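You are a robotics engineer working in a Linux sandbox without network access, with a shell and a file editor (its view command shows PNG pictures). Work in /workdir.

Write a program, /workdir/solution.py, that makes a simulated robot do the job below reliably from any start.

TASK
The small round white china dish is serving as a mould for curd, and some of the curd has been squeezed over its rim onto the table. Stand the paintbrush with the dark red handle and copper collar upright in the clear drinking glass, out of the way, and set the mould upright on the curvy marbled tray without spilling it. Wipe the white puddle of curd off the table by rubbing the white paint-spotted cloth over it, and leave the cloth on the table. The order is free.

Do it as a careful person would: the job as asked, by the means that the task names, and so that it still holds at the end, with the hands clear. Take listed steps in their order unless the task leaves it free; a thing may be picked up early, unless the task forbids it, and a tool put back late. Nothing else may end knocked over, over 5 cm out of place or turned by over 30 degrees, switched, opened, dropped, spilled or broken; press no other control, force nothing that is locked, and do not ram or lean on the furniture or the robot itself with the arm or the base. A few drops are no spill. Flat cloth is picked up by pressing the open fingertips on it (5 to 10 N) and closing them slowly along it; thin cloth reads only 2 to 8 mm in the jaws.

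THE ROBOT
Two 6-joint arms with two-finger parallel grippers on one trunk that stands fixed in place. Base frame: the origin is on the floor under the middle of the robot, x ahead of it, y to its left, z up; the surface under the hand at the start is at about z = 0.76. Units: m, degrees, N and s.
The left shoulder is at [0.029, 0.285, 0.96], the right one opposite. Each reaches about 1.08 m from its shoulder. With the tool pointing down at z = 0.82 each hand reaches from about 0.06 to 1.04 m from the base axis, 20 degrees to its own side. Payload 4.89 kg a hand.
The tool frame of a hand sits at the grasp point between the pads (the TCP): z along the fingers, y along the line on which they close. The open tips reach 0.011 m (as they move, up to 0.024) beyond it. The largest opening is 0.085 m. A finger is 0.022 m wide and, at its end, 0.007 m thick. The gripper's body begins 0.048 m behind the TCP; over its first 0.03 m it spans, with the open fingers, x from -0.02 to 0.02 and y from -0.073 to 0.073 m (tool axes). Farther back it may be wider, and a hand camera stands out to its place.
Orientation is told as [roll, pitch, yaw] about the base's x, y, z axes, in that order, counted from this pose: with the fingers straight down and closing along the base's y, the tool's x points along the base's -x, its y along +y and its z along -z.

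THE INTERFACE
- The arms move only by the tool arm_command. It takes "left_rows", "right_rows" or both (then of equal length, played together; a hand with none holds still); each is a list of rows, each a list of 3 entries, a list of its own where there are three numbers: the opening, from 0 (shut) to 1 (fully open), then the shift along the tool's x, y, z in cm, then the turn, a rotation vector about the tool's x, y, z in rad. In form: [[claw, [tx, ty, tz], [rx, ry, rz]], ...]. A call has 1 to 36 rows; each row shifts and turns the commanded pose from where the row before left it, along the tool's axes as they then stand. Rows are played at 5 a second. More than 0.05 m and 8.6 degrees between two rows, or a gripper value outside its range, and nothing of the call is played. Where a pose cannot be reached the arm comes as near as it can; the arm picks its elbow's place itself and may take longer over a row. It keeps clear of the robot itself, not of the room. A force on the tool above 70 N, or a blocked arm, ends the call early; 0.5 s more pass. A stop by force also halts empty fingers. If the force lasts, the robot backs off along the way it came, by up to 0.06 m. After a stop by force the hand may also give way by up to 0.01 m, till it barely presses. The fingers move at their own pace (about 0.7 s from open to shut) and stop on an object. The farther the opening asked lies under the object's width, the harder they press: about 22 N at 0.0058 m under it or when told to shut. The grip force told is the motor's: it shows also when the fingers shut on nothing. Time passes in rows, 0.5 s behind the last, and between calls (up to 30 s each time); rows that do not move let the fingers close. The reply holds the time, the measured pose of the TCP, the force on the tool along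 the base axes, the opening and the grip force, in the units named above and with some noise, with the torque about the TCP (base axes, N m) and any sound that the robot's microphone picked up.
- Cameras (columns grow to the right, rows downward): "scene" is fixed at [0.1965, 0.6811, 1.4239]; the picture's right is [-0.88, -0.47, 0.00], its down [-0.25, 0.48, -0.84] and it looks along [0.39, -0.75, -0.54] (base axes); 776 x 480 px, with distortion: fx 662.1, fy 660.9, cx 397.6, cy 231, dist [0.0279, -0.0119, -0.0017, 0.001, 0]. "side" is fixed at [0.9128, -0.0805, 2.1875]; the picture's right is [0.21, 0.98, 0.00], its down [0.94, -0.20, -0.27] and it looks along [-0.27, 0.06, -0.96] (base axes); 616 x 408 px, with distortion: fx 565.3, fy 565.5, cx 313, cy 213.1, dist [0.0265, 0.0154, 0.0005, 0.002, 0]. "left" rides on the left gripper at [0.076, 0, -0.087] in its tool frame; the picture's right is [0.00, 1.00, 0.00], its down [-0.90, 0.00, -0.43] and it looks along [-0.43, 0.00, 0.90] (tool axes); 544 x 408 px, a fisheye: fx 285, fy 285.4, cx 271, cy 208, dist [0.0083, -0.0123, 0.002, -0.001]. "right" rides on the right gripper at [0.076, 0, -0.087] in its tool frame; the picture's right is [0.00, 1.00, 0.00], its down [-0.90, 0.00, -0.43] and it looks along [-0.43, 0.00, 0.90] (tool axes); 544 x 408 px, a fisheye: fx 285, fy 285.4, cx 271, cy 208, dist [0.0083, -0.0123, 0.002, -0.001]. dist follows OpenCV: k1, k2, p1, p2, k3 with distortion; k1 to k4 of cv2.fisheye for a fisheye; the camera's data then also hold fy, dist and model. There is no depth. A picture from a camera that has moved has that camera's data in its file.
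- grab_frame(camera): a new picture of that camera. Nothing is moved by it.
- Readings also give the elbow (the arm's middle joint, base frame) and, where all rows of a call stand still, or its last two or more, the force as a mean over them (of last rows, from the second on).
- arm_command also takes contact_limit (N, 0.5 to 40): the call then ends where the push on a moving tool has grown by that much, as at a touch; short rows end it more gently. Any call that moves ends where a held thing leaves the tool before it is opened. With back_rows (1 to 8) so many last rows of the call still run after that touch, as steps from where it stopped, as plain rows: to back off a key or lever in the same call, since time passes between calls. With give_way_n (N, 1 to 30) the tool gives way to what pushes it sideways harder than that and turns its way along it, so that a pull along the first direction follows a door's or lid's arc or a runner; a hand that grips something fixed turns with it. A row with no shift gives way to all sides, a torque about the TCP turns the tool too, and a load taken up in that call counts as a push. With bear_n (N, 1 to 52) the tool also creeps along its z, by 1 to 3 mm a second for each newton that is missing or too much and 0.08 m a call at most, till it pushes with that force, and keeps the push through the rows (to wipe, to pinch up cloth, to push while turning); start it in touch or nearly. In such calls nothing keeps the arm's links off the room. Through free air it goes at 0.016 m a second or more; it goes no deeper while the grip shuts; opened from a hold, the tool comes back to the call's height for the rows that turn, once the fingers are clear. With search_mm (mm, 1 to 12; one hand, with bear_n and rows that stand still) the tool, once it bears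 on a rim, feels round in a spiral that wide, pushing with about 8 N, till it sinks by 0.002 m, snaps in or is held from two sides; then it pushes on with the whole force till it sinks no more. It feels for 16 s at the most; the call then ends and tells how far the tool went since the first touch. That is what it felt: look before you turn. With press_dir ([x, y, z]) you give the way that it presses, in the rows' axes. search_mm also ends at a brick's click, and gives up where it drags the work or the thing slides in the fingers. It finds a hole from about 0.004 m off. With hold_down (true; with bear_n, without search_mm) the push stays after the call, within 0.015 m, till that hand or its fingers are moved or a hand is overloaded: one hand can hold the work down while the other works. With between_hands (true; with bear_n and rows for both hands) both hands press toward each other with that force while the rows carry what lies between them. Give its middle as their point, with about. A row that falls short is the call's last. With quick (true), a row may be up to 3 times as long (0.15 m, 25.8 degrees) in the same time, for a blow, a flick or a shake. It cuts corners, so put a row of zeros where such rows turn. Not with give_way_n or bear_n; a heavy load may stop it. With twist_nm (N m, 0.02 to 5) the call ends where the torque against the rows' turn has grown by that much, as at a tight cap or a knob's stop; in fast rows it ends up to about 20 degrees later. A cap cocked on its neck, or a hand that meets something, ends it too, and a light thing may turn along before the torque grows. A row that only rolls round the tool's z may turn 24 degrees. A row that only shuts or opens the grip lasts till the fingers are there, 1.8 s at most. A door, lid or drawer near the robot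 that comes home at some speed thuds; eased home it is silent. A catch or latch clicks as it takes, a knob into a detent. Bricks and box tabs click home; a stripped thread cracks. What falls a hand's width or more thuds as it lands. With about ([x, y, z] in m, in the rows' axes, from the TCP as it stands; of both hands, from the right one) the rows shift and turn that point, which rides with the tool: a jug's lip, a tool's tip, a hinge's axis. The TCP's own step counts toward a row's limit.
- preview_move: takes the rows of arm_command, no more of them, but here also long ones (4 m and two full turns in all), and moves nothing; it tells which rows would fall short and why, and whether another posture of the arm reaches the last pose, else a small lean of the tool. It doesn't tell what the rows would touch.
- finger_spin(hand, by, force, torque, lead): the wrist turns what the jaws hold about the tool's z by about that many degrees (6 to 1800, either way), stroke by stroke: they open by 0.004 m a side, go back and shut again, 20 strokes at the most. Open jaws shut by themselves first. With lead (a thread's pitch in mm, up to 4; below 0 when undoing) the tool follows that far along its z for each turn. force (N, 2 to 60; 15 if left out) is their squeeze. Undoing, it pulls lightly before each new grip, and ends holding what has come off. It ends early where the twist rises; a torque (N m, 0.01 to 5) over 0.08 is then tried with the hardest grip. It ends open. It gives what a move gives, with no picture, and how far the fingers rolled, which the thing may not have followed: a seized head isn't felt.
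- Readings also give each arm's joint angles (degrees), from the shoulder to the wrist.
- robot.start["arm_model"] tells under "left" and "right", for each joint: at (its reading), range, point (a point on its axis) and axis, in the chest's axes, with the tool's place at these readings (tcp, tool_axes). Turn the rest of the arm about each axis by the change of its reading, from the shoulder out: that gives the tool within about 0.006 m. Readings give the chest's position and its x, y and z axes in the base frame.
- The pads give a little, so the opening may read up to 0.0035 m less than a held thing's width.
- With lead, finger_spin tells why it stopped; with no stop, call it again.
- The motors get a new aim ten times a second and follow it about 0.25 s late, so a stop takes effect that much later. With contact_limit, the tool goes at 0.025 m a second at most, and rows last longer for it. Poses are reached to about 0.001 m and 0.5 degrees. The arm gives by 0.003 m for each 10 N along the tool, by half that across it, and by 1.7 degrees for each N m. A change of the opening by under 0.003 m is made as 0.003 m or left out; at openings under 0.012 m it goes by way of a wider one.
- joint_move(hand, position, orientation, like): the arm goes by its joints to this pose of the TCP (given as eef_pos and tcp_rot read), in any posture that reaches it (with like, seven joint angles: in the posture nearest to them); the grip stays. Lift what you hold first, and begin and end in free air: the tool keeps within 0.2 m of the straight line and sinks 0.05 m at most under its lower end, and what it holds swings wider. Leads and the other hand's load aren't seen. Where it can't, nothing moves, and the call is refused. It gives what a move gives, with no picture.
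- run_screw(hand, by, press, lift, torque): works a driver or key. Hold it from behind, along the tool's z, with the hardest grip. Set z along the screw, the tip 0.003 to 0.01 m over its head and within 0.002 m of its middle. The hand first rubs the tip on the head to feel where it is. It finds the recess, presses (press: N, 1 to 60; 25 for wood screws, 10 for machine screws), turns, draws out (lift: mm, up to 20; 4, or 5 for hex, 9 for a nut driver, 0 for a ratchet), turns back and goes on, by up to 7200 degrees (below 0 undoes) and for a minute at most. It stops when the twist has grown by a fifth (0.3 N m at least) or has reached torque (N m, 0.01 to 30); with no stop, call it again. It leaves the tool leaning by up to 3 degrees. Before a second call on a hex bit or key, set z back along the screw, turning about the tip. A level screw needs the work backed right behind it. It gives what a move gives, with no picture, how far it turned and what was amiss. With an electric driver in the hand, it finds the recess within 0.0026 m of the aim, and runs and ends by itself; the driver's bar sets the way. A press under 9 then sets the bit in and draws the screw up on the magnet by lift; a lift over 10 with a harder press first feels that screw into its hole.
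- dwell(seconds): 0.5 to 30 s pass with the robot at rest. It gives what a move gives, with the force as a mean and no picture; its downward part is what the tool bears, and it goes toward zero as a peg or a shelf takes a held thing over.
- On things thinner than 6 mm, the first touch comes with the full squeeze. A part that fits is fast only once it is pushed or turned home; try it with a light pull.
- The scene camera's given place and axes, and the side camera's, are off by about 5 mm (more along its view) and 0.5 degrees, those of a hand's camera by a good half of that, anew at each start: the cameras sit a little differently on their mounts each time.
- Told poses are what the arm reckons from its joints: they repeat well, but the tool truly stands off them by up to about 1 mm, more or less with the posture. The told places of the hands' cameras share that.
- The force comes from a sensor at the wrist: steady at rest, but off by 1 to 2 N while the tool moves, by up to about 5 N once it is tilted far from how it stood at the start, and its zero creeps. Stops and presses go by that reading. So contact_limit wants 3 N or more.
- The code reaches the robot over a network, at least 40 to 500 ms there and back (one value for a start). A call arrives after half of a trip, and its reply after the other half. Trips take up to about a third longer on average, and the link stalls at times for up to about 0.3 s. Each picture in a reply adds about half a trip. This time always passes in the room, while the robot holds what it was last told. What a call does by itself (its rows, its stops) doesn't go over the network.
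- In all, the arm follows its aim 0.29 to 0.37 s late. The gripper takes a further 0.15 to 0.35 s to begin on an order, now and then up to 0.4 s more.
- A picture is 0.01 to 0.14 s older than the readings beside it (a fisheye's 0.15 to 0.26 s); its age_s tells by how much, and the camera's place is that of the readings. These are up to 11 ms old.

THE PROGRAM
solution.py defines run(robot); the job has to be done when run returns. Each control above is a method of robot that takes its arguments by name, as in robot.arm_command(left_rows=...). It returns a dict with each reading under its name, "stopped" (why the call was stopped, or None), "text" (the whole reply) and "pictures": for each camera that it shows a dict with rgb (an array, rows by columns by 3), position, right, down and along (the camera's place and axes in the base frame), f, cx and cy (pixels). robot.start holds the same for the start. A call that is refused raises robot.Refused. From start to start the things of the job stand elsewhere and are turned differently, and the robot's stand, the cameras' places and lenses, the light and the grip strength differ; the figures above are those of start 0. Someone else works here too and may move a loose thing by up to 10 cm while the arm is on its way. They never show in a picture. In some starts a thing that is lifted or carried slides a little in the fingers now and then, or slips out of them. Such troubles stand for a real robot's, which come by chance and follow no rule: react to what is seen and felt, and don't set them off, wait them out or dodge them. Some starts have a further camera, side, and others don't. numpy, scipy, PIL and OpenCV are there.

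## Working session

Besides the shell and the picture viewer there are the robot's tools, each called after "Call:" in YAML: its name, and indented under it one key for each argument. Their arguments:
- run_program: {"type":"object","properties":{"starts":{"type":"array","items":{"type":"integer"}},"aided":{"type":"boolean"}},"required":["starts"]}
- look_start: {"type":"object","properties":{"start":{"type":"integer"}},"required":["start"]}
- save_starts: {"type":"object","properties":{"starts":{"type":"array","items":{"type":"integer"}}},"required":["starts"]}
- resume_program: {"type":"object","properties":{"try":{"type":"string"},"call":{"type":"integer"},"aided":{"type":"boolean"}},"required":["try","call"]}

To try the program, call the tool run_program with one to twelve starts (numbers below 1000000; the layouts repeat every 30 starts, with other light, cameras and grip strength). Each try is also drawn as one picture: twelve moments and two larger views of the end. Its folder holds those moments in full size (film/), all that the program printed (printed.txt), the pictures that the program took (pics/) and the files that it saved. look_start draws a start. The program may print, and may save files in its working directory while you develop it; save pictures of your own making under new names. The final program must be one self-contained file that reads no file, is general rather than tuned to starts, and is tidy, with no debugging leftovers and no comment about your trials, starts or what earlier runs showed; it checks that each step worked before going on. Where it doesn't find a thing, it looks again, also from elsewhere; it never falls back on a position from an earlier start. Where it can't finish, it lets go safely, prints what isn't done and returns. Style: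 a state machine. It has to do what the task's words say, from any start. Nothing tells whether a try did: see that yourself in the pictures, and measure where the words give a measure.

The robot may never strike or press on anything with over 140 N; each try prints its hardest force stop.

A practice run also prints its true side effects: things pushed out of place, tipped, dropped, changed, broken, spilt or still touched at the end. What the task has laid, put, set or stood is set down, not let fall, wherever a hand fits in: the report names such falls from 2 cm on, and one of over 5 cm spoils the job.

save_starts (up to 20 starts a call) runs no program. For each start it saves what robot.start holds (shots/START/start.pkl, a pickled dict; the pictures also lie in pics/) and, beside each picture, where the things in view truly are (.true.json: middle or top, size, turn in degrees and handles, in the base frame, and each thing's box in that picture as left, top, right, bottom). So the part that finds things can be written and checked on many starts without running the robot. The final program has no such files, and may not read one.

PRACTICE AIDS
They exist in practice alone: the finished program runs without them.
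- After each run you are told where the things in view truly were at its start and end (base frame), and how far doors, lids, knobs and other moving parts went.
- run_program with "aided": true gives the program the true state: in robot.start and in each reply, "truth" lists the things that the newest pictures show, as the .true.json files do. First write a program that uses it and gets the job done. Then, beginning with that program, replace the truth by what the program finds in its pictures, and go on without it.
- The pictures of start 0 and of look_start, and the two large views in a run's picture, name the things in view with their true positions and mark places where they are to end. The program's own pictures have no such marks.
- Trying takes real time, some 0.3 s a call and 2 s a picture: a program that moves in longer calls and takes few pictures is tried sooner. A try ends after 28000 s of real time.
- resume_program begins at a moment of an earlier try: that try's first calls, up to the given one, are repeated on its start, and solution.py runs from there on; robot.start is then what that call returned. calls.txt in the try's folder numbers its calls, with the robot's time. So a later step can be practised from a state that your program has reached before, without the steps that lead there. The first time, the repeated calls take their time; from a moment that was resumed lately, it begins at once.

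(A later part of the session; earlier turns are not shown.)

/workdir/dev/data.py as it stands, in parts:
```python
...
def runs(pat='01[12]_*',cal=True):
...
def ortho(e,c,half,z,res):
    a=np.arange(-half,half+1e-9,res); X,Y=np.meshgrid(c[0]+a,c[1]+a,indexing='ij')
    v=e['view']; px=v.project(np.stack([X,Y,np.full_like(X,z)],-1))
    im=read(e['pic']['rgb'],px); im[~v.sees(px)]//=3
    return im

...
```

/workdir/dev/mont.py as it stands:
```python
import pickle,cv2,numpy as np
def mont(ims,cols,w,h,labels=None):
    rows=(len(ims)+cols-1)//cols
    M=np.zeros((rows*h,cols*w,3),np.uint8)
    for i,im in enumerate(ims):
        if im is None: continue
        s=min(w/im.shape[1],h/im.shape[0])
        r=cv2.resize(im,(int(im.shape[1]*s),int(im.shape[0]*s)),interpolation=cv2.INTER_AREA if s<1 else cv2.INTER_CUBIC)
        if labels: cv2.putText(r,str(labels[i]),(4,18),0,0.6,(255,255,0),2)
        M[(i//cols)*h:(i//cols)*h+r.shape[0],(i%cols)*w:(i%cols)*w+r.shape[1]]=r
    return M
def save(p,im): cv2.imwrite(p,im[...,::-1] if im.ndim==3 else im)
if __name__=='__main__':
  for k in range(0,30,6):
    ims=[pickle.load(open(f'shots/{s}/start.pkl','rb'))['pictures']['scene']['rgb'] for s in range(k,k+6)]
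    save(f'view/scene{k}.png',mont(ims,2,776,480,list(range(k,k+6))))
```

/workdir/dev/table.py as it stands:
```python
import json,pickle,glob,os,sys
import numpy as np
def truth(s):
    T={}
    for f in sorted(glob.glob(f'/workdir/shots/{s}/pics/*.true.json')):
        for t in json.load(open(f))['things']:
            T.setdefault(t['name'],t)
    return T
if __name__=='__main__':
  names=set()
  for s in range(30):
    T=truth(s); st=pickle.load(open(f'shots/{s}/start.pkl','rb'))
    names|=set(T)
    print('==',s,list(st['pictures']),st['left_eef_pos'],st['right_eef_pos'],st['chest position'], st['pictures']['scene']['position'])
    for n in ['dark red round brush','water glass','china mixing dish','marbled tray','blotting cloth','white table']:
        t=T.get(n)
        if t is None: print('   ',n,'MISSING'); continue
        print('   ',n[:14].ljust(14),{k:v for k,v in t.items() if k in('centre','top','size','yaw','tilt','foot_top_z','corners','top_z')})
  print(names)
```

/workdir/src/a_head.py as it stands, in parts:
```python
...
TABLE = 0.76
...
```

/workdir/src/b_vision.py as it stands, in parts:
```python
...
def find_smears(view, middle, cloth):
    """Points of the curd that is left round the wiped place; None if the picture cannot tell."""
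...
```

```bash
cd /workdir && cat src/d_job.py
```

```text
# ---------------------------------------------------------------- planning

BRUSH_OPENING, DISH_OPENING, CLOTH_OPENING = 0.034, 0.026, 0.068
BRUSH_LEAN = 4.5                            # against the rim, with its foot near the same wall
BRUSH_AT_RIM = 0.0312                       # from the glass's axis
PINCH_DEPTH = 0.0105                        # the fingertips stay above the curd


def brush_grip(brush, tilt, along=0.116):
    """Pose that takes a lying brush, the tool leaning by tilt over its bristles."""
    axes = tool_axes(azimuth_of(brush.axis), tilt)
    axes = turn_onto(unit(at(brush.axis, 0.0)), brush.axis) @ axes
    position = brush.foot + brush.axis * along - axes[:, 2] * 0.014
    corner = FINGER_TIP * abs(axes[2, 2]) + FINGER_HALF_WIDTH * abs(axes[2, 0])
    position[2] = max(position[2], TABLE + 0.001 + corner)
    return Pose(position, axes)


def standing_pose(held, glass, azimuth):
    """Pose in which the held brush stands on the glass's floor and leans on the rim nearest the hand."""
    toward = -heading(azimuth)
    slope = np.tan(np.radians(BRUSH_LEAN))
    axes = tool_axes(azimuth, -45.0)
    axes = turn_onto(axes @ held.axis, unit(UP + toward * slope)) @ axes
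    foot = at(glass, GLASS_FLOOR) + toward * (BRUSH_AT_RIM - slope * (GLASS_RIM - GLASS_FLOOR))
    return Pose(foot - axes @ held.foot, axes)


def over_glass(pose, azimuth, height):
    """The standing pose, raised and brought toward the middle of the glass."""
    return shifted(pose, UP * height + heading(azimuth) * 0.018)


def dish_grip(dish, azimuth, floor=TABLE):
    """Pose that pinches the dish's wall on the side of the azimuth."""
    axes = tool_axes(azimuth - 90.0, 0.0, -DISH_FLARE)
    rim = at(dish, floor + DISH_HEIGHT) + heading(azimuth) * (DISH_RADIUS - 0.0015)
    return Pose(rim - axes[:, 2] * (FINGER_TIP - PINCH_DEPTH), axes)


def best_of(options, merit):
    """The option of the highest merit, or None if none has a merit of at least 0."""
    best = max(options, key=merit, default=None)
    return best if best is not None and merit(best) >= 0 else None


def rating(hand, poses, opening, posts):
    """Merit of a set of poses: below 0 if one is out of reach or too near to something."""
    reach = min(hand.spare_reach(pose) for pose in poses)
    room = min(clearance(pose, opening, posts) for pose in poses) - 0.004
    return min(reach, room) if min(reach, room) < 0 else min(reach, 0.04) + 2 * min(room, 0.04) + 0.05


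def rubbing_path(points, margin=0.012, pitch=0.016):
    """Strokes to and fro over the points, first along y and then along x."""
    low, high = points.min(axis=0) - margin, points.max(axis=0) + margin
    path = []
    for axis in (1, 0):
        lanes = np.linspace(low[1 - axis], high[1 - axis], int(np.ceil((high - low)[1 - axis] / pitch)) + 1)
        for index, lane in enumerate(lanes if axis else lanes[::-1]):
            for end in (low[axis], high[axis])[::1 if index % 2 == 0 else -1]:
                path.append((lane, end) if axis else (end, lane))


# ---------------------------------------------------------------- the job

class Job:
    """The state machine: each state is a method that returns the next state."""

    CHORES = {"brush": "the brush is not standing in the glass",
              "dish": "the mould is not on the tray",
              "puddle": "the puddle is not wiped up"}
    TRIES = 8

    def __init__(self, robot):
        self.robot = robot
        self.hands = [Hand(robot, "left"), Hand(robot, "right")]
        self.hand = self.hands[0]
        self.done = set()
        self.tries = Counter()
        self.glass = self.dish = self.tray = self.brush = self.cloth = self.puddle = None

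    def run(self):
        state = self.survey
        while state:
            try:
                state = state()
            except (Setback, self.robot.Refused) as setback:
                print("Setback:", setback)
                state = None if state == self.recover else self.recover
        for chore, text in self.CHORES.items():
            if chore not in self.done:
                print("Not done:", text)

    # -- helpers

    def use(self, hand):
        """Make this the working hand, with the other one out of its way."""
        self.hand = hand
        for other in self.hands:
            if other is not hand and other.sign * other.pose.position[1] < abs(other.shoulder[1]) + 0.2:
                other.park()
        return hand

    def posts(self, *but):
        posts = {}
        if self.glass is not None:
            posts["glass"] = Post(self.glass, GLASS_RADIUS + 0.002, GLASS_RIM)
        if self.dish is not None:
            posts["dish"] = Post(self.dish, DISH_RADIUS, TABLE + DISH_HEIGHT + 0.004)
        posts = [post for name, post in posts.items() if name not in but]
        if self.brush is not None and "brush" not in but:
            for point in self.brush.foot + np.outer([0.1, 0.13, 0.16, 0.19], self.brush.axis):
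                posts.append(Post(point, 0.012, point[2] + 0.004))
        return posts

    def view_from_above(self, hand, point, height=0.17):
        """A picture of the place from nearly straight above."""
        yaw = hand.bearing(point)
        poses = [Pose(at(point, TABLE + height) + heading(yaw) * ahead, tool_axes(yaw, pitch))
                 for ahead, pitch in ((0.03, 0.0), (-0.02, 0.0), (-0.06, -12.0), (-0.1, -25.0))]
        for pose in poses:
            if clearance(pose, hand.opening, self.posts()) < 0.03:
                pose = Pose(at(pose.position, TRAVEL_HEIGHT), pose.axes)
            if hand.spare_reach(pose) >= 0:
                break
        hand.travel(hand.within_reach(pose))
        return hand.look()

    # -- states

    def survey(self):
        self.tries["survey"] += 1
        views = []
        for x, pitch in ((0.44, 0.0), (0.76, -10.0)):
            for hand, y in zip(self.hands, (0.13, -0.2)):
                hand.opening = FULL_OPENING
                hand.travel(Pose(np.array([x, y, TABLE + 0.31]), tool_axes(0.0, pitch)))
                views.append(hand.look())
        views.append(View(self.robot.grab_frame(camera="scene")["pictures"]["scene"]))
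        self.glass, self.dish, self.tray = find_glass(views), find_dish(views), find_tray(views)
        self.brush, self.cloth, self.puddle = find_lying_brush(views), find_cloth(views), find_puddle(views)
        return self.choose

    def choose(self):
        for chore, state in (("brush", self.pick_brush), ("dish", self.pick_dish), ("puddle", self.pinch_cloth)):
            if chore not in self.done and self.tries[chore] < self.TRIES:
                self.tries[chore] += 1
                return state
        return self.finish

    def stand_azimuth(self, hand, held):
        straight = azimuth_of(self.glass - hand.shoulder) + hand.sign * 7.0

        def merit(azimuth):
            pose = standing_pose(held, self.glass, azimuth)
            poses = [pose, over_glass(pose, azimuth, 0.1)]
            value = rating(hand, poses, BRUSH_OPENING, self.posts("glass", "brush"))
            return value if value < 0 else value - 0.0003 * abs(azimuth - straight)

        return best_of(straight + np.arange(-40.0, 41.0, 10.0), merit)

    def pick_brush(self):
        def merit(option):
            hand, tilt = option
            grip = brush_grip(self.brush, tilt)
            if self.stand_azimuth(hand, in_tool(grip, self.brush)) is None:
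                return -1.0
            value = rating(hand, [grip, shifted(grip, UP * 0.1)], BRUSH_OPENING, self.posts("brush"))
            return value if value < 0 else value + 0.004 * tilt

        option = best_of(product(self.hands, (45.0, 37.0, 30.0)), merit)
        if option is None:
            raise Setback("no hand can take the brush to the glass")
        hand, tilt = self.use(option[0]), option[1]
        hand.opening = BRUSH_OPENING
        views = [self.view_from_above(hand, self.brush.foot + self.brush.axis * 0.09)]
        for height in (0.1, 0.025):
            hand.travel(shifted(brush_grip(self.brush, tilt), UP * height))
            views = [views[0], hand.look()]
            brush = find_lying_brush(views, self.brush)
            moved, self.brush = gap(brush.foot, self.brush.foot) > 0.012, brush
            if moved:
                return self.choose
        grip = brush_grip(self.brush, tilt)
        if hand.feel(grip, step=0.005):
            hand.nudge(UP * 0.001)
        hand.shut()
        hand.load = "brush"
        hand.check_load()
        self.held = in_tool(hand.pose, self.brush)
        self.brush = None
        hand.move(shifted(hand.pose, UP * 0.05), step=0.015)
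        self.held = find_held_brush(hand.look(), hand.pose, self.held)
        return self.carry_brush

    def carry_brush(self):
        hand = self.hand
        azimuth = self.azimuth = self.stand_azimuth(hand, self.held)
        pose = over_glass(standing_pose(self.held, self.glass, azimuth), azimuth, 0.125)
        hand.travel(hand.within_reach(Pose(pose.position - heading(azimuth) * 0.13, tool_axes(azimuth, -28.0))))
        self.glass = find_glass([hand.look()], self.glass)
        for height in (0.1, 0.045):
            pose = over_glass(standing_pose(self.held, self.glass, azimuth), azimuth, height)
            hand.move(pose, step=0.02)
            view = hand.look()
            self.held = find_held_brush(view, hand.pose, self.held)
            glass = find_glass([view], self.glass)
            moved, self.glass = gap(glass, self.glass) > 0.012, glass
            if moved:
                return self.carry_brush
        return self.stand_brush

    def stand_brush(self):
        hand = self.hand
        pose = standing_pose(self.held, self.glass, self.azimuth)
        hand.move(over_glass(pose, self.azimuth, 0.016), step=0.01, turn_step=3.0)
        hand.move(shifted(pose, UP * 0.008), step=0.005)
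        hand.feel(shifted(pose, -UP * 0.012), step=0.001, force=3.0)
        hand.nudge(UP * 0.0005)
        hand.look()
        hand.release(0.009)
        for opening in (0.014, 0.038):
            hand.set_opening(opening)
        hand.move(shifted(hand.pose, -hand.pose.axes[:, 2] * 0.07), step=0.015)
        return self.check_brush

    def check_brush(self):
        hand = self.hand
        views = [hand.look()]
        aside = Pose(hand.pose.position + heading(self.azimuth - 90.0 * hand.sign) * 0.08 + UP * 0.08
                     - heading(self.azimuth) * 0.04, tool_axes(self.azimuth + 15.0 * hand.sign, -28.0))
        hand.move(shifted(hand.pose, UP * 0.04 - heading(self.azimuth) * 0.03))
        hand.move(hand.within_reach(aside))
        views.append(hand.look())
        self.glass = find_glass(views, self.glass)
        self.brush = find_standing_brush(views, self.glass)
        self.done.add("brush")
        self.tries["straighten"] += 1
        if lean_of(self.brush.axis) > 20 and self.tries["straighten"] < 5:
            return self.straighten_brush
        return self.choose

    def straighten_brush(self):
        hand, brush = self.hand, self.brush

        def grip_for(option):
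            azimuth, angle = option
            axes = tool_axes(azimuth, -angle)
            axes = turn_onto(UP, brush.axis) @ axes
            return Pose(brush.foot + brush.axis * 0.131 - axes[:, 2] * 0.012, axes)

        def merit(option):
            grip = grip_for(option)
            value = rating(hand, [grip, shifted(grip, -grip.axes[:, 2] * 0.06)], 0.042, self.posts("brush"))
            if value < 0 or self.stand_azimuth(hand, in_tool(grip, brush)) is None or grip.axes[2, 2] > -0.38:
                return -1.0
            return value + 0.001 * option[1] - 0.0003 * abs(option[0] - self.azimuth)

        option = best_of(product(self.azimuth + np.arange(-30.0, 31.0, 15.0), (45.0, 36.0, 27.0)), merit)
        if option is None:
            return self.choose
        grip = grip_for(option)
        hand.opening = 0.042
        hand.move(shifted(grip, UP * 0.04 - grip.axes[:, 2] * 0.1))
        hand.move(shifted(grip, -grip.axes[:, 2] * 0.06), step=0.02)
        hand.look()
        hand.feel(grip, step=0.005)
        hand.shut()
        hand.load = "brush"
        hand.check_load()
        self.held = in_tool(hand.pose, brush)
        self.brush = None
        self.done.discard("brush")
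        hand.move(shifted(hand.pose, brush.axis * 0.025 + UP * 0.004), step=0.005)
        self.azimuth = self.stand_azimuth(hand, self.held)
        pose = over_glass(standing_pose(self.held, self.glass, self.azimuth), self.azimuth, 0.045)
        hand.move(pose, step=0.008, turn_step=3.0)
        view = hand.look()
        self.held = find_held_brush(view, hand.pose, self.held)
        self.glass = find_glass([view], self.glass)
        return self.stand_brush

    def pinch_azimuth(self, hand, place, floor, prefer):
        def merit(azimuth):
            grip = dish_grip(place, azimuth, floor)
            value = rating(hand, [grip, shifted(grip, UP * 0.08)], DISH_OPENING, self.posts("dish"))
            return value if value < 0 else value - 0.0002 * abs(wrap(azimuth - prefer))

        return best_of(np.arange(0.0, 360.0, 10.0), merit)

    def pick_dish(self):
        hand = self.use(self.hands[0])
        hand.opening = DISH_OPENING
        self.tray = find_tray([self.view_from_above(hand, self.tray)], self.tray)
        azimuth = self.azimuth = self.pinch_azimuth(hand, self.dish, TABLE, hand.bearing(self.dish) + 110.0)
        for height in (0.09, 0.02):
            grip = dish_grip(self.dish, azimuth)
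            hand.travel(shifted(grip, -grip.axes[:, 2] * height))
            dish = find_dish([hand.look()], self.dish)
            moved, self.dish = gap(dish, self.dish) > 0.012, dish
            if moved:
                return self.choose
        if hand.feel(dish_grip(self.dish, azimuth), step=0.004, force=3.0):
            raise Setback("the fingers met the dish")
        hand.shut()
        hand.load = "dish"
        hand.check_load()
        hand.look()
        return self.carry_dish

    def carry_dish(self):
        hand = self.hand
        goal_azimuth = self.pinch_azimuth(hand, self.tray, TRAY_FLOOR, self.azimuth)
        start, start_azimuth = self.dish, self.azimuth
        hand.move(dish_grip(start, start_azimuth, TRAY_RIM + 0.014), step=0.008)
        hand.look()
        for share in (0.33, 0.66, 1.0):
            place = start + (self.tray - start) * share
            self.azimuth = start_azimuth + wrap(goal_azimuth - start_azimuth) * share
            hand.move(dish_grip(place, self.azimuth, TRAY_RIM + 0.014), step=0.018, turn_step=3.0)
            view = hand.look()
        self.tray = find_tray([view], self.tray)
        hand.move(dish_grip(self.tray, self.azimuth, TRAY_FLOOR + 0.012), step=0.008)
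        hand.feel(dish_grip(self.tray, self.azimuth, TRAY_FLOOR - 0.006), step=0.002, force=3.0)
        hand.release(0.018)
        hand.move(shifted(hand.pose, -hand.pose.axes[:, 2] * 0.09), step=0.012)
        self.dish = find_dish([hand.look()], self.tray)
        self.done.add("dish")
        return self.choose

    def pinch_cloth(self):
        hand = self.use(self.hands[0])
        hand.opening = CLOTH_OPENING
        self.puddle = find_puddle([self.view_from_above(hand, self.puddle.mean(axis=0))])
        self.cloth = find_cloth([self.view_from_above(hand, self.cloth)], self.cloth)

        def merit(yaw):
            value = rating(hand, [Pose(at(self.cloth, TABLE + 0.02), tool_axes(yaw))], CLOTH_OPENING, self.posts())
            return value if value < 0 else value - 0.0002 * abs(yaw)

        axes = tool_axes(best_of(np.arange(-90.0, 91.0, 15.0), merit))
        hand.travel(Pose(at(self.cloth, TABLE + 0.05), axes))
        self.cloth = find_cloth([hand.look()], self.cloth)
        hand.feel(Pose(at(self.cloth, TABLE + 0.008), axes), step=0.004, force=5.0)
        for _ in range(6):
            rows = [hand.row()] * 3
            for hand.opening in np.append(np.arange(min(hand.width, CLOTH_OPENING), 0.0, -0.0042), [0.0] * 4):
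                rows.append(hand.row())
            if hand.play(rows, bear_n=7.0):
                break
            hand.opening = hand.width
        hand.load = "cloth"
        hand.move(Pose(at(self.cloth, TABLE + 0.15), axes), step=0.02)
        hand.look()
        return self.wipe

    def wipe(self):
        hand = self.hand
        axes = hand.pose.axes
        middle = self.puddle.mean(axis=0)
        hand.move(Pose(at(middle, TABLE + 0.15), axes), step=0.025)
        hand.move(Pose(at(middle, TABLE + 0.05), axes), step=0.012)
        hand.feel(Pose(at(middle, TABLE + 0.02), axes), step=0.004, force=5.0)
        hand.play([hand.row()] * 15, bear_n=8.0)
        rows, here = [], middle[:2]
        for point in rubbing_path(self.puddle[:, :2]):
            count = int(np.ceil(gap(point, here) / 0.012))
            rows += [hand.row(axes.T @ at(point - here, 0.0) / count * [1, 1, 0])] * count
            here = point
        hand.play(rows, bear_n=8.0)
        hand.check_load()
        hand.move(Pose(at(hand.pose.position, TABLE + 0.15), axes), step=0.015)
        hand.move(Pose(at(self.cloth, TABLE + 0.15), axes), step=0.025)
        hand.move(Pose(at(self.cloth, TABLE + 0.05), axes), step=0.015)
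        hand.feel(Pose(at(self.cloth, TABLE + 0.028), axes), step=0.004, force=4.0)
        hand.release(CLOTH_OPENING)
        hand.move(shifted(hand.pose, UP * 0.12), step=0.02)
        self.view_from_above(hand, self.cloth)
        self.view_from_above(hand, middle, 0.12)
        self.robot.grab_frame(camera="scene")
        self.done.add("puddle")
        return self.choose

    def recover(self):
        for hand in self.hands:
            hand.rise()
        return self.finish

    def finish(self):
        for hand in self.hands:
            hand.rise()


def run(robot):
    Job(robot).run()
```

```bash
cd /workdir && cat dev/patch_log.py dev/patch_truth.py dev/exp_lean.py dev/data.py dev/logs.py dev/t_cloth.py; ls runs; ls runs/012_start38 runs/012_start38/pics | head -60
```

```text
# ================= development only =================
import pickle, sys, json, traceback
class Spy:
    def __init__(s, robot):
        s.r=robot; s.start=robot.start; s.Refused=robot.Refused; s.last=robot.start; s.log=[]; s.f=open('trace.txt','w'); s.n=0; s.T={}; s.note(robot.start)
    def note(s,r):
        for t in r.get('truth',[]):
            if t['name']!='brush tuft': s.T[t['name']]=t
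        s.tufts=[t['centre'] for t in r.get('truth',[]) if t['name']=='brush tuft']
    def where(s):
        return '/'.join(f.name for f in traceback.extract_stack()[:-2] if f.name not in('run','<module>','play','call') and 'solution' in f.filename)
    def __getattr__(s,name):
        def call(**k):
            r=getattr(s.r,name)(**k); s.n+=1; s.note(r); w=s.where()
            if 'left_eef_pos' in r: s.last=r
            L=s.last; tr=''
            if 'truth' in r:
                now={t['name']:t for t in r['truth']}
                for n in ('dark red round brush','water glass','china mixing dish','marbled tray','blotting cloth'):
                    if n in now: tr+=' %s%s%s'%(n.split()[-1][:2],str(now[n]['centre']).replace(' ',''),now[n].get('tilt',''))
            if name=='arm_command':
                h='left' if 'left_rows' in k else 'right'
                o={a:b for a,b in k.items() if 'rows' not in a}
                s.f.write('%d %s %s n%d %s t%.0f %s %s F%s w%.4f g%.0f q%s %s |%s\n'%(s.n,w,h[0],len(k[h+'_rows']),o or '',L['clock'],L[h+'_eef_pos'],L[h+'_tcp_rot'],L[h+'_force'],L[h+'_grip_width'],L[h+'_finger_force'],[round(q) for q in L[h+'_joint angles']],r['stopped'] or '',tr))
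                extra=[x for x in r if not x.startswith(('left','right','chest')) and x not in('stopped','text','clock','truth','pictures')]
                if extra: s.f.write('    EXTRA %s\n'%{x:r[x] for x in extra})
            elif name=='grab_frame':
                c=k['camera']
                s.log.append(dict(n=s.n,where=w,cam=c,pic=r['pictures'][c],T=dict(s.T),tufts=s.tufts,read={a:b for a,b in L.items() if a.startswith(('left','right'))}))
                s.f.write('%d %s LOOK %s |%s\n'%(s.n,w,c,tr))
            s.f.flush()
            return r
        return call
SPY=None
def run(robot):
    global SPY
    SPY=Spy(robot)
    try: Job(SPY).run()
    finally:
        for e in SPY.log:
            e['pic']=dict(e['pic']); e['pic']['png']=cv2.imencode('.png',np.asarray(e['pic'].pop('rgb')))[1]
        pickle.dump(SPY.log,open('log.pkl','wb'))
def _c(n): return np.array(SPY.T[n]['centre'],float)
def find_glass(views,near=None): return _c('water glass')
def find_dish(views,near=None): return _c('china mixing dish')
def find_tray(views,near=None): return _c('marbled tray')-heading(SPY.T['marbled tray']['yaw']+90)*0.046
def find_cloth(views,near=None): return _c('blotting cloth')
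def find_puddle(views):
    t=np.array(SPY.T['white table']['top']); c=t+[-0.33,-0.366,0]
    return c+np.array([[-0.035,-0.043,0],[0.035,0.043,0]])
def find_lying_brush(views,near=None):
    c=_c('dark red round brush'); u=heading(SPY.T['dark red round brush']['yaw']+90)
    for t in SPY.tufts:
        if abs(np.linalg.norm(t-c)-0.094)<0.002 and abs(t[2]-c[2])<0.02: u=unit(t-c)
    return Stick(c-u*0.0885,u)
def find_standing_brush(views,glass):
    c=_c('dark red round brush'); tl=np.radians(SPY.T['dark red round brush']['tilt'])
    u=unit(at(c-_c('water glass'),0))*np.sin(tl)+UP*np.cos(tl)
    print('lean',SPY.T['dark red round brush']['tilt'])
    return Stick(c-u*0.0885,u)
def find_held_brush(view,pose,held):
    c=_c('dark red round brush'); b=in_base(pose,held)
    d=pose.axes.T@(c-b.foot-b.axis*0.0885); dt=SPY.T['dark red round brush']['tilt']-lean_of(b.axis)
    if np.linalg.norm(d)>0.003 or abs(dt)>2: print('inhand',SPY.n,np.round(d*1000),round(dt))
    return Stick(held.foot+d*[1,0,1],held.axis)

def standing_pose2(held, glass, azimuth, side, lean, at_rim):
    toward = heading(azimuth + side)
    slope = np.tan(np.radians(lean))
    axes = tool_axes(azimuth, -45.0)
    axes = turn_onto(UP, unit(UP + toward * slope)) @ turn_onto(axes @ held.axis, UP) @ axes
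    foot = at(glass, GLASS_FLOOR) + toward * (at_rim - slope * (GLASS_RIM - GLASS_FLOOR))
    return Pose(foot - axes @ held.foot, axes), toward

def true_brush(J):
    c=_c('dark red round brush')
    for t in SPY.tufts:
        if abs(np.linalg.norm(t-c)-0.094)<0.003:
            u=unit(t-c); return Stick(c-u*0.0885,u)
    tl=np.radians(SPY.T['dark red round brush']['tilt'])
    u=unit(at(c-_c('water glass'),0))*np.sin(tl)+UP*np.cos(tl)
    return Stick(c-u*0.0885,u)

VARIANTS=[(180,4.5,0.0312),(90,4.5,0.0312),(0,4.5,0.0312),(180,4.5,0.0335),(90,4.5,0.0335),(0,4.5,0.0335),(90,8,0.0325)]
def experiment(J):
    hand=J.hands[0]; J.hand=hand
    J.glass,J.dish=_c('water glass'),_c('china mixing dish'); J.brush=find_lying_brush([])
    J.pick_brush(); J.carry_brush(); res={}
    for k in range(21):
        v=VARIANTS[k%len(VARIANTS)]
        J.glass=_c('water glass')
        pose,toward=standing_pose2(J.held,J.glass,J.azimuth,*v)
        hand.move(shifted(pose,UP*0.016-toward*0.015),step=0.01,turn_step=3.0)
        hand.move(shifted(pose,UP*0.006),step=0.005)
        hand.feel(shifted(pose,-UP*0.012),step=0.001,force=3.0)
        hand.nudge(UP*0.0005)
        hand.release(0.009); a=SPY.T['dark red round brush']['tilt']
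        for opening in (0.014,0.038): hand.set_opening(opening)
        b=SPY.T['dark red round brush']['tilt']
        hand.move(shifted(hand.pose,-hand.pose.axes[:,2]*0.07),step=0.015)
        hand.play([hand.row()]*15)
        res.setdefault(v,[]).append('%d/%d/%d'%(a,b,SPY.T['dark red round brush']['tilt']))
        J.glass=_c('water glass'); brush=J.brush=true_brush(J)
        def grip_for(o):
            axes=turn_onto(UP,brush.axis)@tool_axes(o[0],-o[1])
            return Pose(brush.foot+brush.axis*0.125-axes[:,2]*0.012,axes)
        def merit(o):
            g=grip_for(o)
            value=rating(hand,[g,shifted(g,-g.axes[:,2]*0.06)],0.042,J.posts('brush'))
            if value<0 or g.axes[2,2]>-0.38 or J.stand_azimuth(hand,in_tool(g,brush)) is None: return -1.0
            return value+0.1-0.001*abs(o[1]-45)-0.0003*abs(o[0]-J.azimuth)
        o=best_of(product(J.azimuth+np.arange(-60.,61.,15.),(60.,45.,36.,27.)),merit)
        if o is None: print('no option'); break
        g=grip_for(o); hand.opening=0.042
        hand.move(shifted(hand.pose,UP*0.05))
        hand.move(shifted(g,UP*0.04-g.axes[:,2]*0.09))
        hand.move(shifted(g,-g.axes[:,2]*0.05),step=0.02)
        hand.move(g,step=0.008); hand.shut(); hand.load='brush'; hand.check_load()
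        J.held=in_tool(hand.pose,true_brush(J)); J.brush=None
        hand.move(shifted(hand.pose,brush.axis*0.025+UP*0.004),step=0.005)
        J.azimuth=J.stand_azimuth(hand,J.held)
        pose,toward=standing_pose2(J.held,J.glass,J.azimuth,0,0,0)
        hand.move(shifted(pose,UP*0.035),step=0.008,turn_step=3.0)
        J.held=in_tool(hand.pose,true_brush(J))
        RES.update(res)
    RES.update(res)
RES={}
def run(robot):
    global SPY
    SPY=Spy(robot)
    for c in ('scene','left'): SPY.grab_frame(camera=c)
    J=Job(SPY)
    try:
        J.survey(); experiment(J)
    except Setback as e: print(e)
    for v,r in RES.items(): print(v,*r)
import sys,glob,pickle,numpy as np,cv2,os
sys.path[:0]=['/workdir','/workdir/dev']
from logs import load
from mont import mont,save
from table import truth
src=open('/workdir/src/a_head.py').read()+open('/workdir/src/b_vision.py').read()
exec(compile(src,'vis','exec'),globals())
def runs(pat='01[12]_*',cal=True):
    for d in sorted(glob.glob('/workdir/runs/'+pat)):
        if not os.path.exists(d+'/log.pkl'): continue
        name=d.split('/')[-1]; L=[e for e in load(name) if e['cam'] in('left','right')]
        for e in L:
            r=e['read'][e['cam']+'_tcp_rot']; e['pose']=Pose(np.array(e['read'][e['cam']+'_eef_pos']),tool_axes(r[2],r[1],r[0]))
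            e['view']=View(e['pic'],e['pose'],e['read'][e['cam']+'_grip_width'],np.zeros(3))
            e['c']=lambda n,e=e:np.array(e['T'][{'glass':'water glass','dish':'china mixing dish','tray':'marbled tray','cloth':'blotting cloth','brush':'dark red round brush'}[n]]['centre'],float)
            e['state']=e['where'].split('/')[0]
        if cal:
            f=d+'/cal.pkl'
            if cal=='new' or not os.path.exists(f):
                C={}
                for e in L[:6]:
                    if e['read'][e['cam']+'_grip_width']>0.08: C.setdefault(e['cam'],[]).append(e['view'])
                C={k:camera_offset(v) for k,v in C.items()}
                pickle.dump(C,open(f,'wb'))
            C=pickle.load(open(f,'rb'))
            for e in L:
                e['C']=C[e['cam']]; e['view']=View(e['pic'],e['pose'],e['read'][e['cam']+'_grip_width'],C[e['cam']])
        yield name,L
def ortho(e,c,half,z,res):
    a=np.arange(-half,half+1e-9,res); X,Y=np.meshgrid(c[0]+a,c[1]+a,indexing='ij')
    v=e['view']; px=v.project(np.stack([X,Y,np.full_like(X,z)],-1))
    im=read(e['pic']['rgb'],px); im[~v.sees(px)]//=3
    return im

LAST={}
_peak=Chart.peak
def peak(self,score,least):
    i=np.unravel_index(np.argmax(score),score.shape); LAST['s']=(score[i],score[~self.around(self.grid[i],0.07)].max()); return _peak(self,score,least)
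Chart.peak=peak
_search=search
def search(*a,**k):
    r=_search(*a,**k); LAST.setdefault('f',[]).append(r[1]); return r
def fit(): return max(LAST.pop('f',[0]))
def err(r,c,k=1): return ('None' if r is None else '%+d%+d'%tuple(np.clip((r-c)[:2]*1000,-99,99)))+' %.2f/%.2f'%tuple(np.multiply(LAST['s'],k))
import pickle,cv2,numpy as np,glob,sys
sys.path.insert(0,'/workdir/dev')
from mont import mont,save
def load(run):
    d=glob.glob(f'/workdir/runs/{run}')[0]
    L=pickle.load(open(d+'/log.pkl','rb'))
    for e in L:
        if 'png' in e['pic']: e['pic']['rgb']=cv2.imdecode(e['pic'].pop('png'),cv2.IMREAD_COLOR)
    return L
if __name__=='__main__':
    L=load(sys.argv[1]); key=sys.argv[2:] 
    S=[e for e in L if not key or any(k in e['where'] or k==str(e['n']) for k in key)]
    print([(e['n'],e['where']) for e in S])
    cols=3 if len(S)>4 else 2
    save('/workdir/view/m.png',mont([e['pic']['rgb'] for e in S],cols,544,408,[e['n'] for e in S]))
import sys,time; sys.path.insert(0,'dev')
from data import *
ims=[]
for name,L in runs():
    V=[e['view'] for e in L[:4]]; c=L[3]['c']; p=np.array(L[0]['T']['white table']['top'])+[-0.343,-0.382,0]
    o=name[-2:]+' C '+err(find_cloth(V),c('cloth'),10)
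    E=[e for e in L if e['state']=='pinch_cloth']; W=[e for e in L if e['state']=='wipe']
    o+=' | '+' '.join(err(find_cloth([e['view']],e['c']('cloth')),e['c']('cloth'),10) for e in E[1:3]+W[:1])
    g=lambda P:'None' if P is None else '%d'%(len(P)*0.0225)
    o+=' P '+g(find_puddle(V,None,c('dish')))
    if E: o+=' '+g(find_puddle([E[0]['view']],p))
    if W: S=find_smears(W[1]['view'],p,W[1]['c']('cloth')); o+=' S %s %s'%(S if S is None else int(len(S)*0.5625),g(find_puddle([W[1]['view']],p)))
    r=find_ornament(V,c('tray')-[0.046,0,0]); o+=' O '+err(r and r.centre,c('tray')+[0.039,-0.008,0])
    fit(); b=find_standing_brush(V,c('glass')); o+=' neg %.2f'%fit()
    print(o)
    im=np.full((260,260,3),255,np.uint8); px=lambda q:(int((q[1]+0.56)*245),int((q[0]-0.16)*245))
    for q in find_clutter(V): cv2.circle(im,px(q.centre),2,(0,0,0),-1)
    for k in ('glass','dish','tray'): cv2.circle(im,px(c(k)),10,(255,0,0),1)
    cv2.circle(im,px(p+[0.458,-0.263,0]),10,(0,0,255),1); ims.append(im)
save('view/m.png',mont(ims[:10],5,260,260))
003_start2
004_start2
005_start1
005_start2
005_start3
005_start4
006_start28
007_start28
008_start28
009_start28
010_start28
011_start31
011_start34
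012_start30
012_start32
012_start33
012_start35
012_start36
012_start37
012_start38
012_start39
012_start40
012_start41
012_start42
012_start43
013_start30
013_start37
013_start39
runs/012_start38:
cal.pkl
calls.txt
film
film.png
log.pkl
pics
printed.txt
solution.py
trace.txt

runs/012_start38/pics:
000_left.json
000_left.png
000_right.json
000_right.png
000_scene.json
000_scene.png
000_side.json
000_side.png
003_left.json
003_left.png
007_right.json
007_right.png
011_left.json
011_left.png
015_right.json
015_right.png
016_scene.json
016_scene.png
022_left.json
022_left.png
029_left.json
029_left.png
031_left.json
031_left.png
038_left.json
038_left.png
044_left.json
044_left.png
047_left.json
047_left.png
049_left.json
049_left.png
056_left.json
056_left.png
062_left.json
062_left.png
066_left.json
066_left.png
070_left.json
070_left.png
075_left.json
075_left.png
077_left.json
077_left.png
082_left.json
082_left.png
085_left.json
085_left.png
```

View /workdir/start0/pics/000_scene.png

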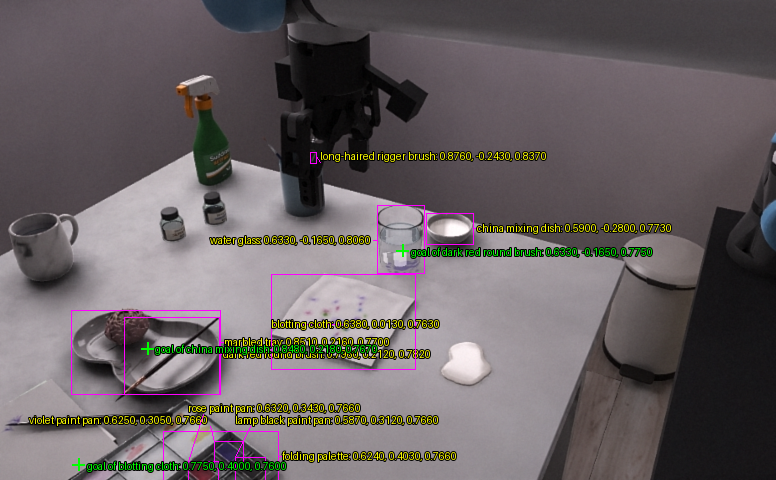

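```bash
cd /workdir && cat > dev/t_smear.py <<'E'
import sys,time; sys.path.insert(0,'dev')
from data import *
ims=[];lab=[]
for name,L in runs():
    p=np.array(L[0]['T']['white table']['top'])+[-0.343,-0.382,0]
    W=[e for e in L if e['state']=='wipe']
    if not W: continue
    e=W[1]; S=find_smears(e['view'],p,e['c']('cloth'))
    im=ortho(e,p,0.17,TABLE+0.001,0.001); im2=im.copy()
    if S is not None:
        for q in S: im2[int((q[0]-p[0]+0.17)*1000),int((q[1]-p[1]+0.17)*1000)]=(255,0,0)
    ims+=[im,im2]; lab+=[name[-2:],'None' if S is None else int(len(S)*0.5625)]
print(len(ims))
save('view/m.png',mont(ims[:24],6,300,300,lab))
E
python3 dev/t_smear.py
```

```text
24
```

View /workdir/view/m.png

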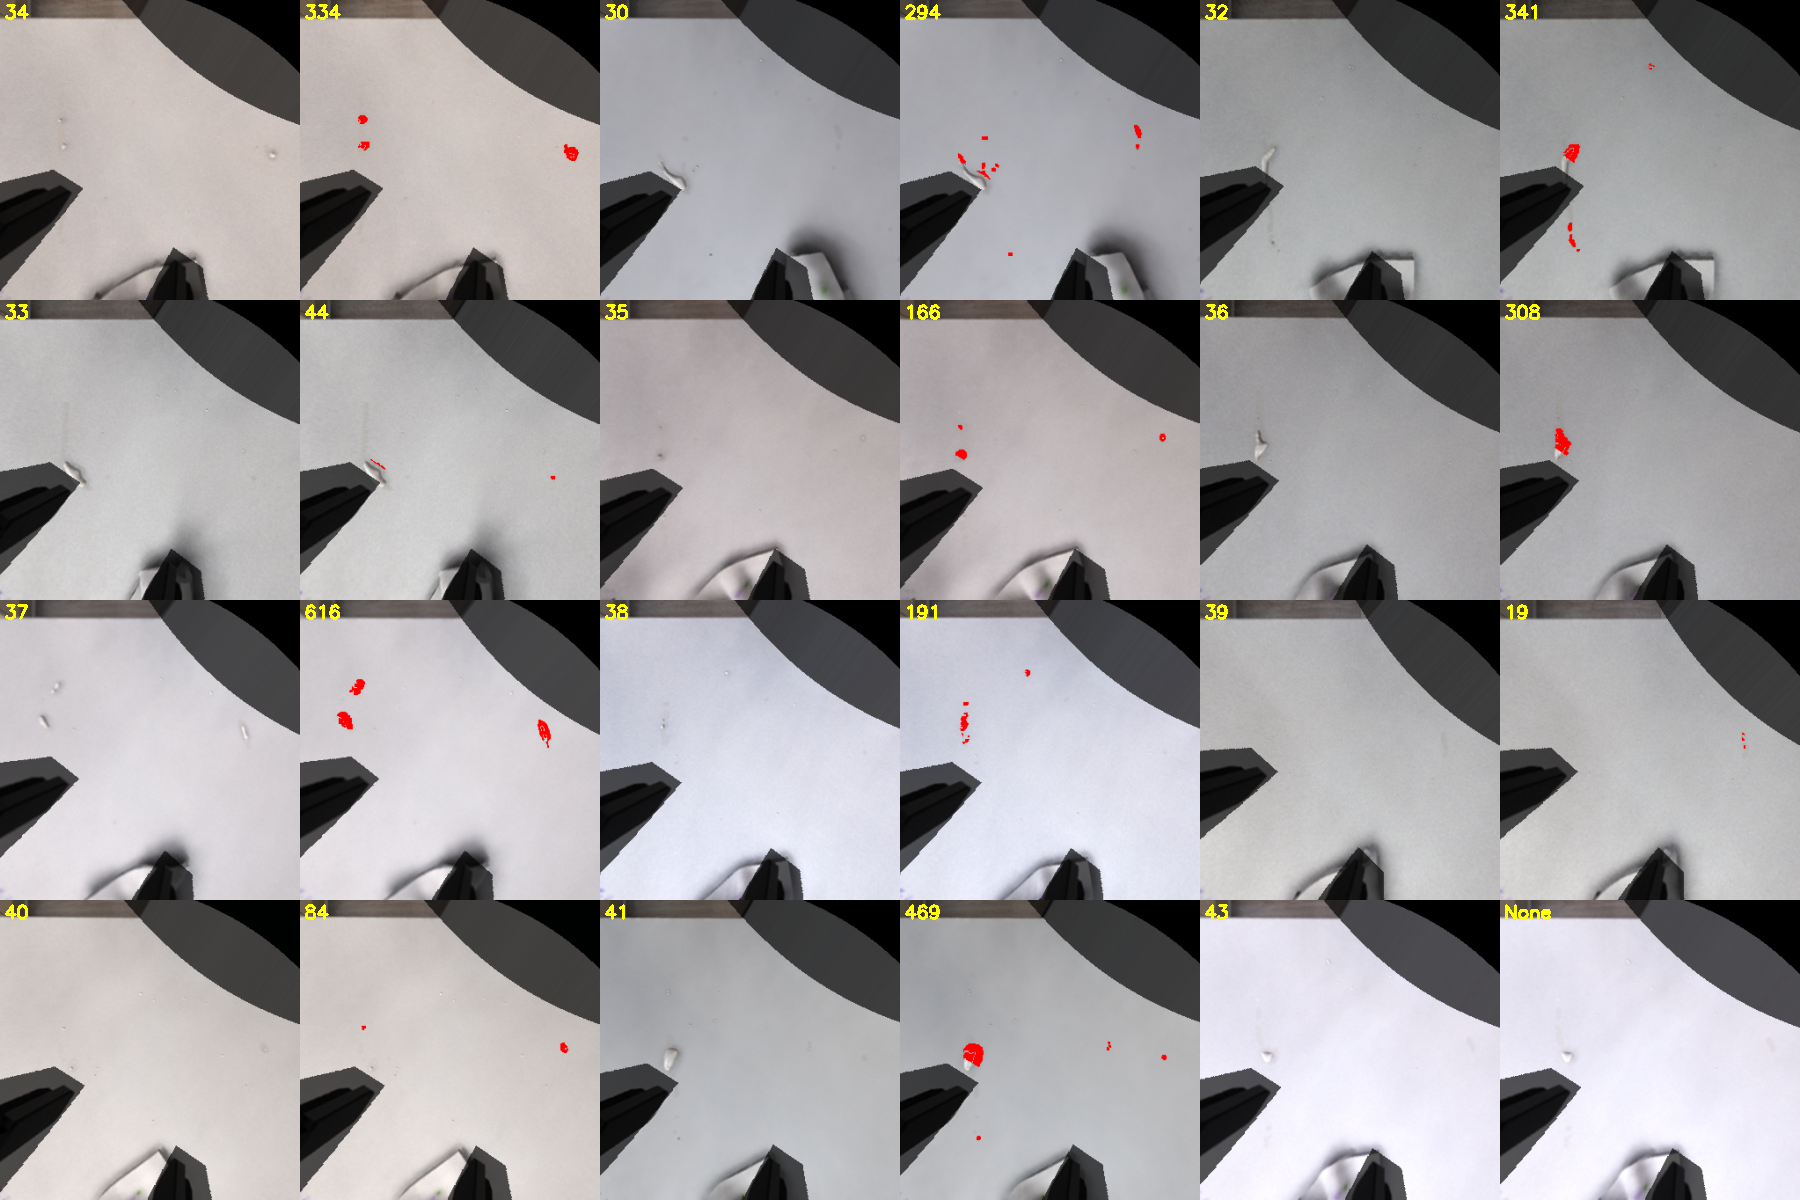

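```bash
cd /workdir && cat > dev/t_cl2.py <<'E'
import sys,time; sys.path.insert(0,'dev')
from data import *
ims=[];lab=[]
for name,L in runs('012_start[34][83]'):
    if name[-2:] not in ('38','43'): continue
    for e in L[:4]:
        ims.append(ortho(e,np.array([0.67,0.0]),0.5,TABLE+0.004,0.002)); lab.append(name[-2:]+e['cam'])
save('view/m.png',mont(ims,4,480,480,lab))
E
python3 dev/t_cl2.py; python3 dev/logs.py 012_start38 pinch_cloth wipe; cp view/m.png view/m2.png; python3 dev/t_cl2.py
```

```text
[(82, 'pinch_cloth/view_from_above/look'), (86, 'pinch_cloth/view_from_above/look'), (90, 'pinch_cloth/look'), (94, 'pinch_cloth/look'), (113, 'wipe/view_from_above/look'), (117, 'wipe/view_from_above/look'), (118, 'wipe')]
```

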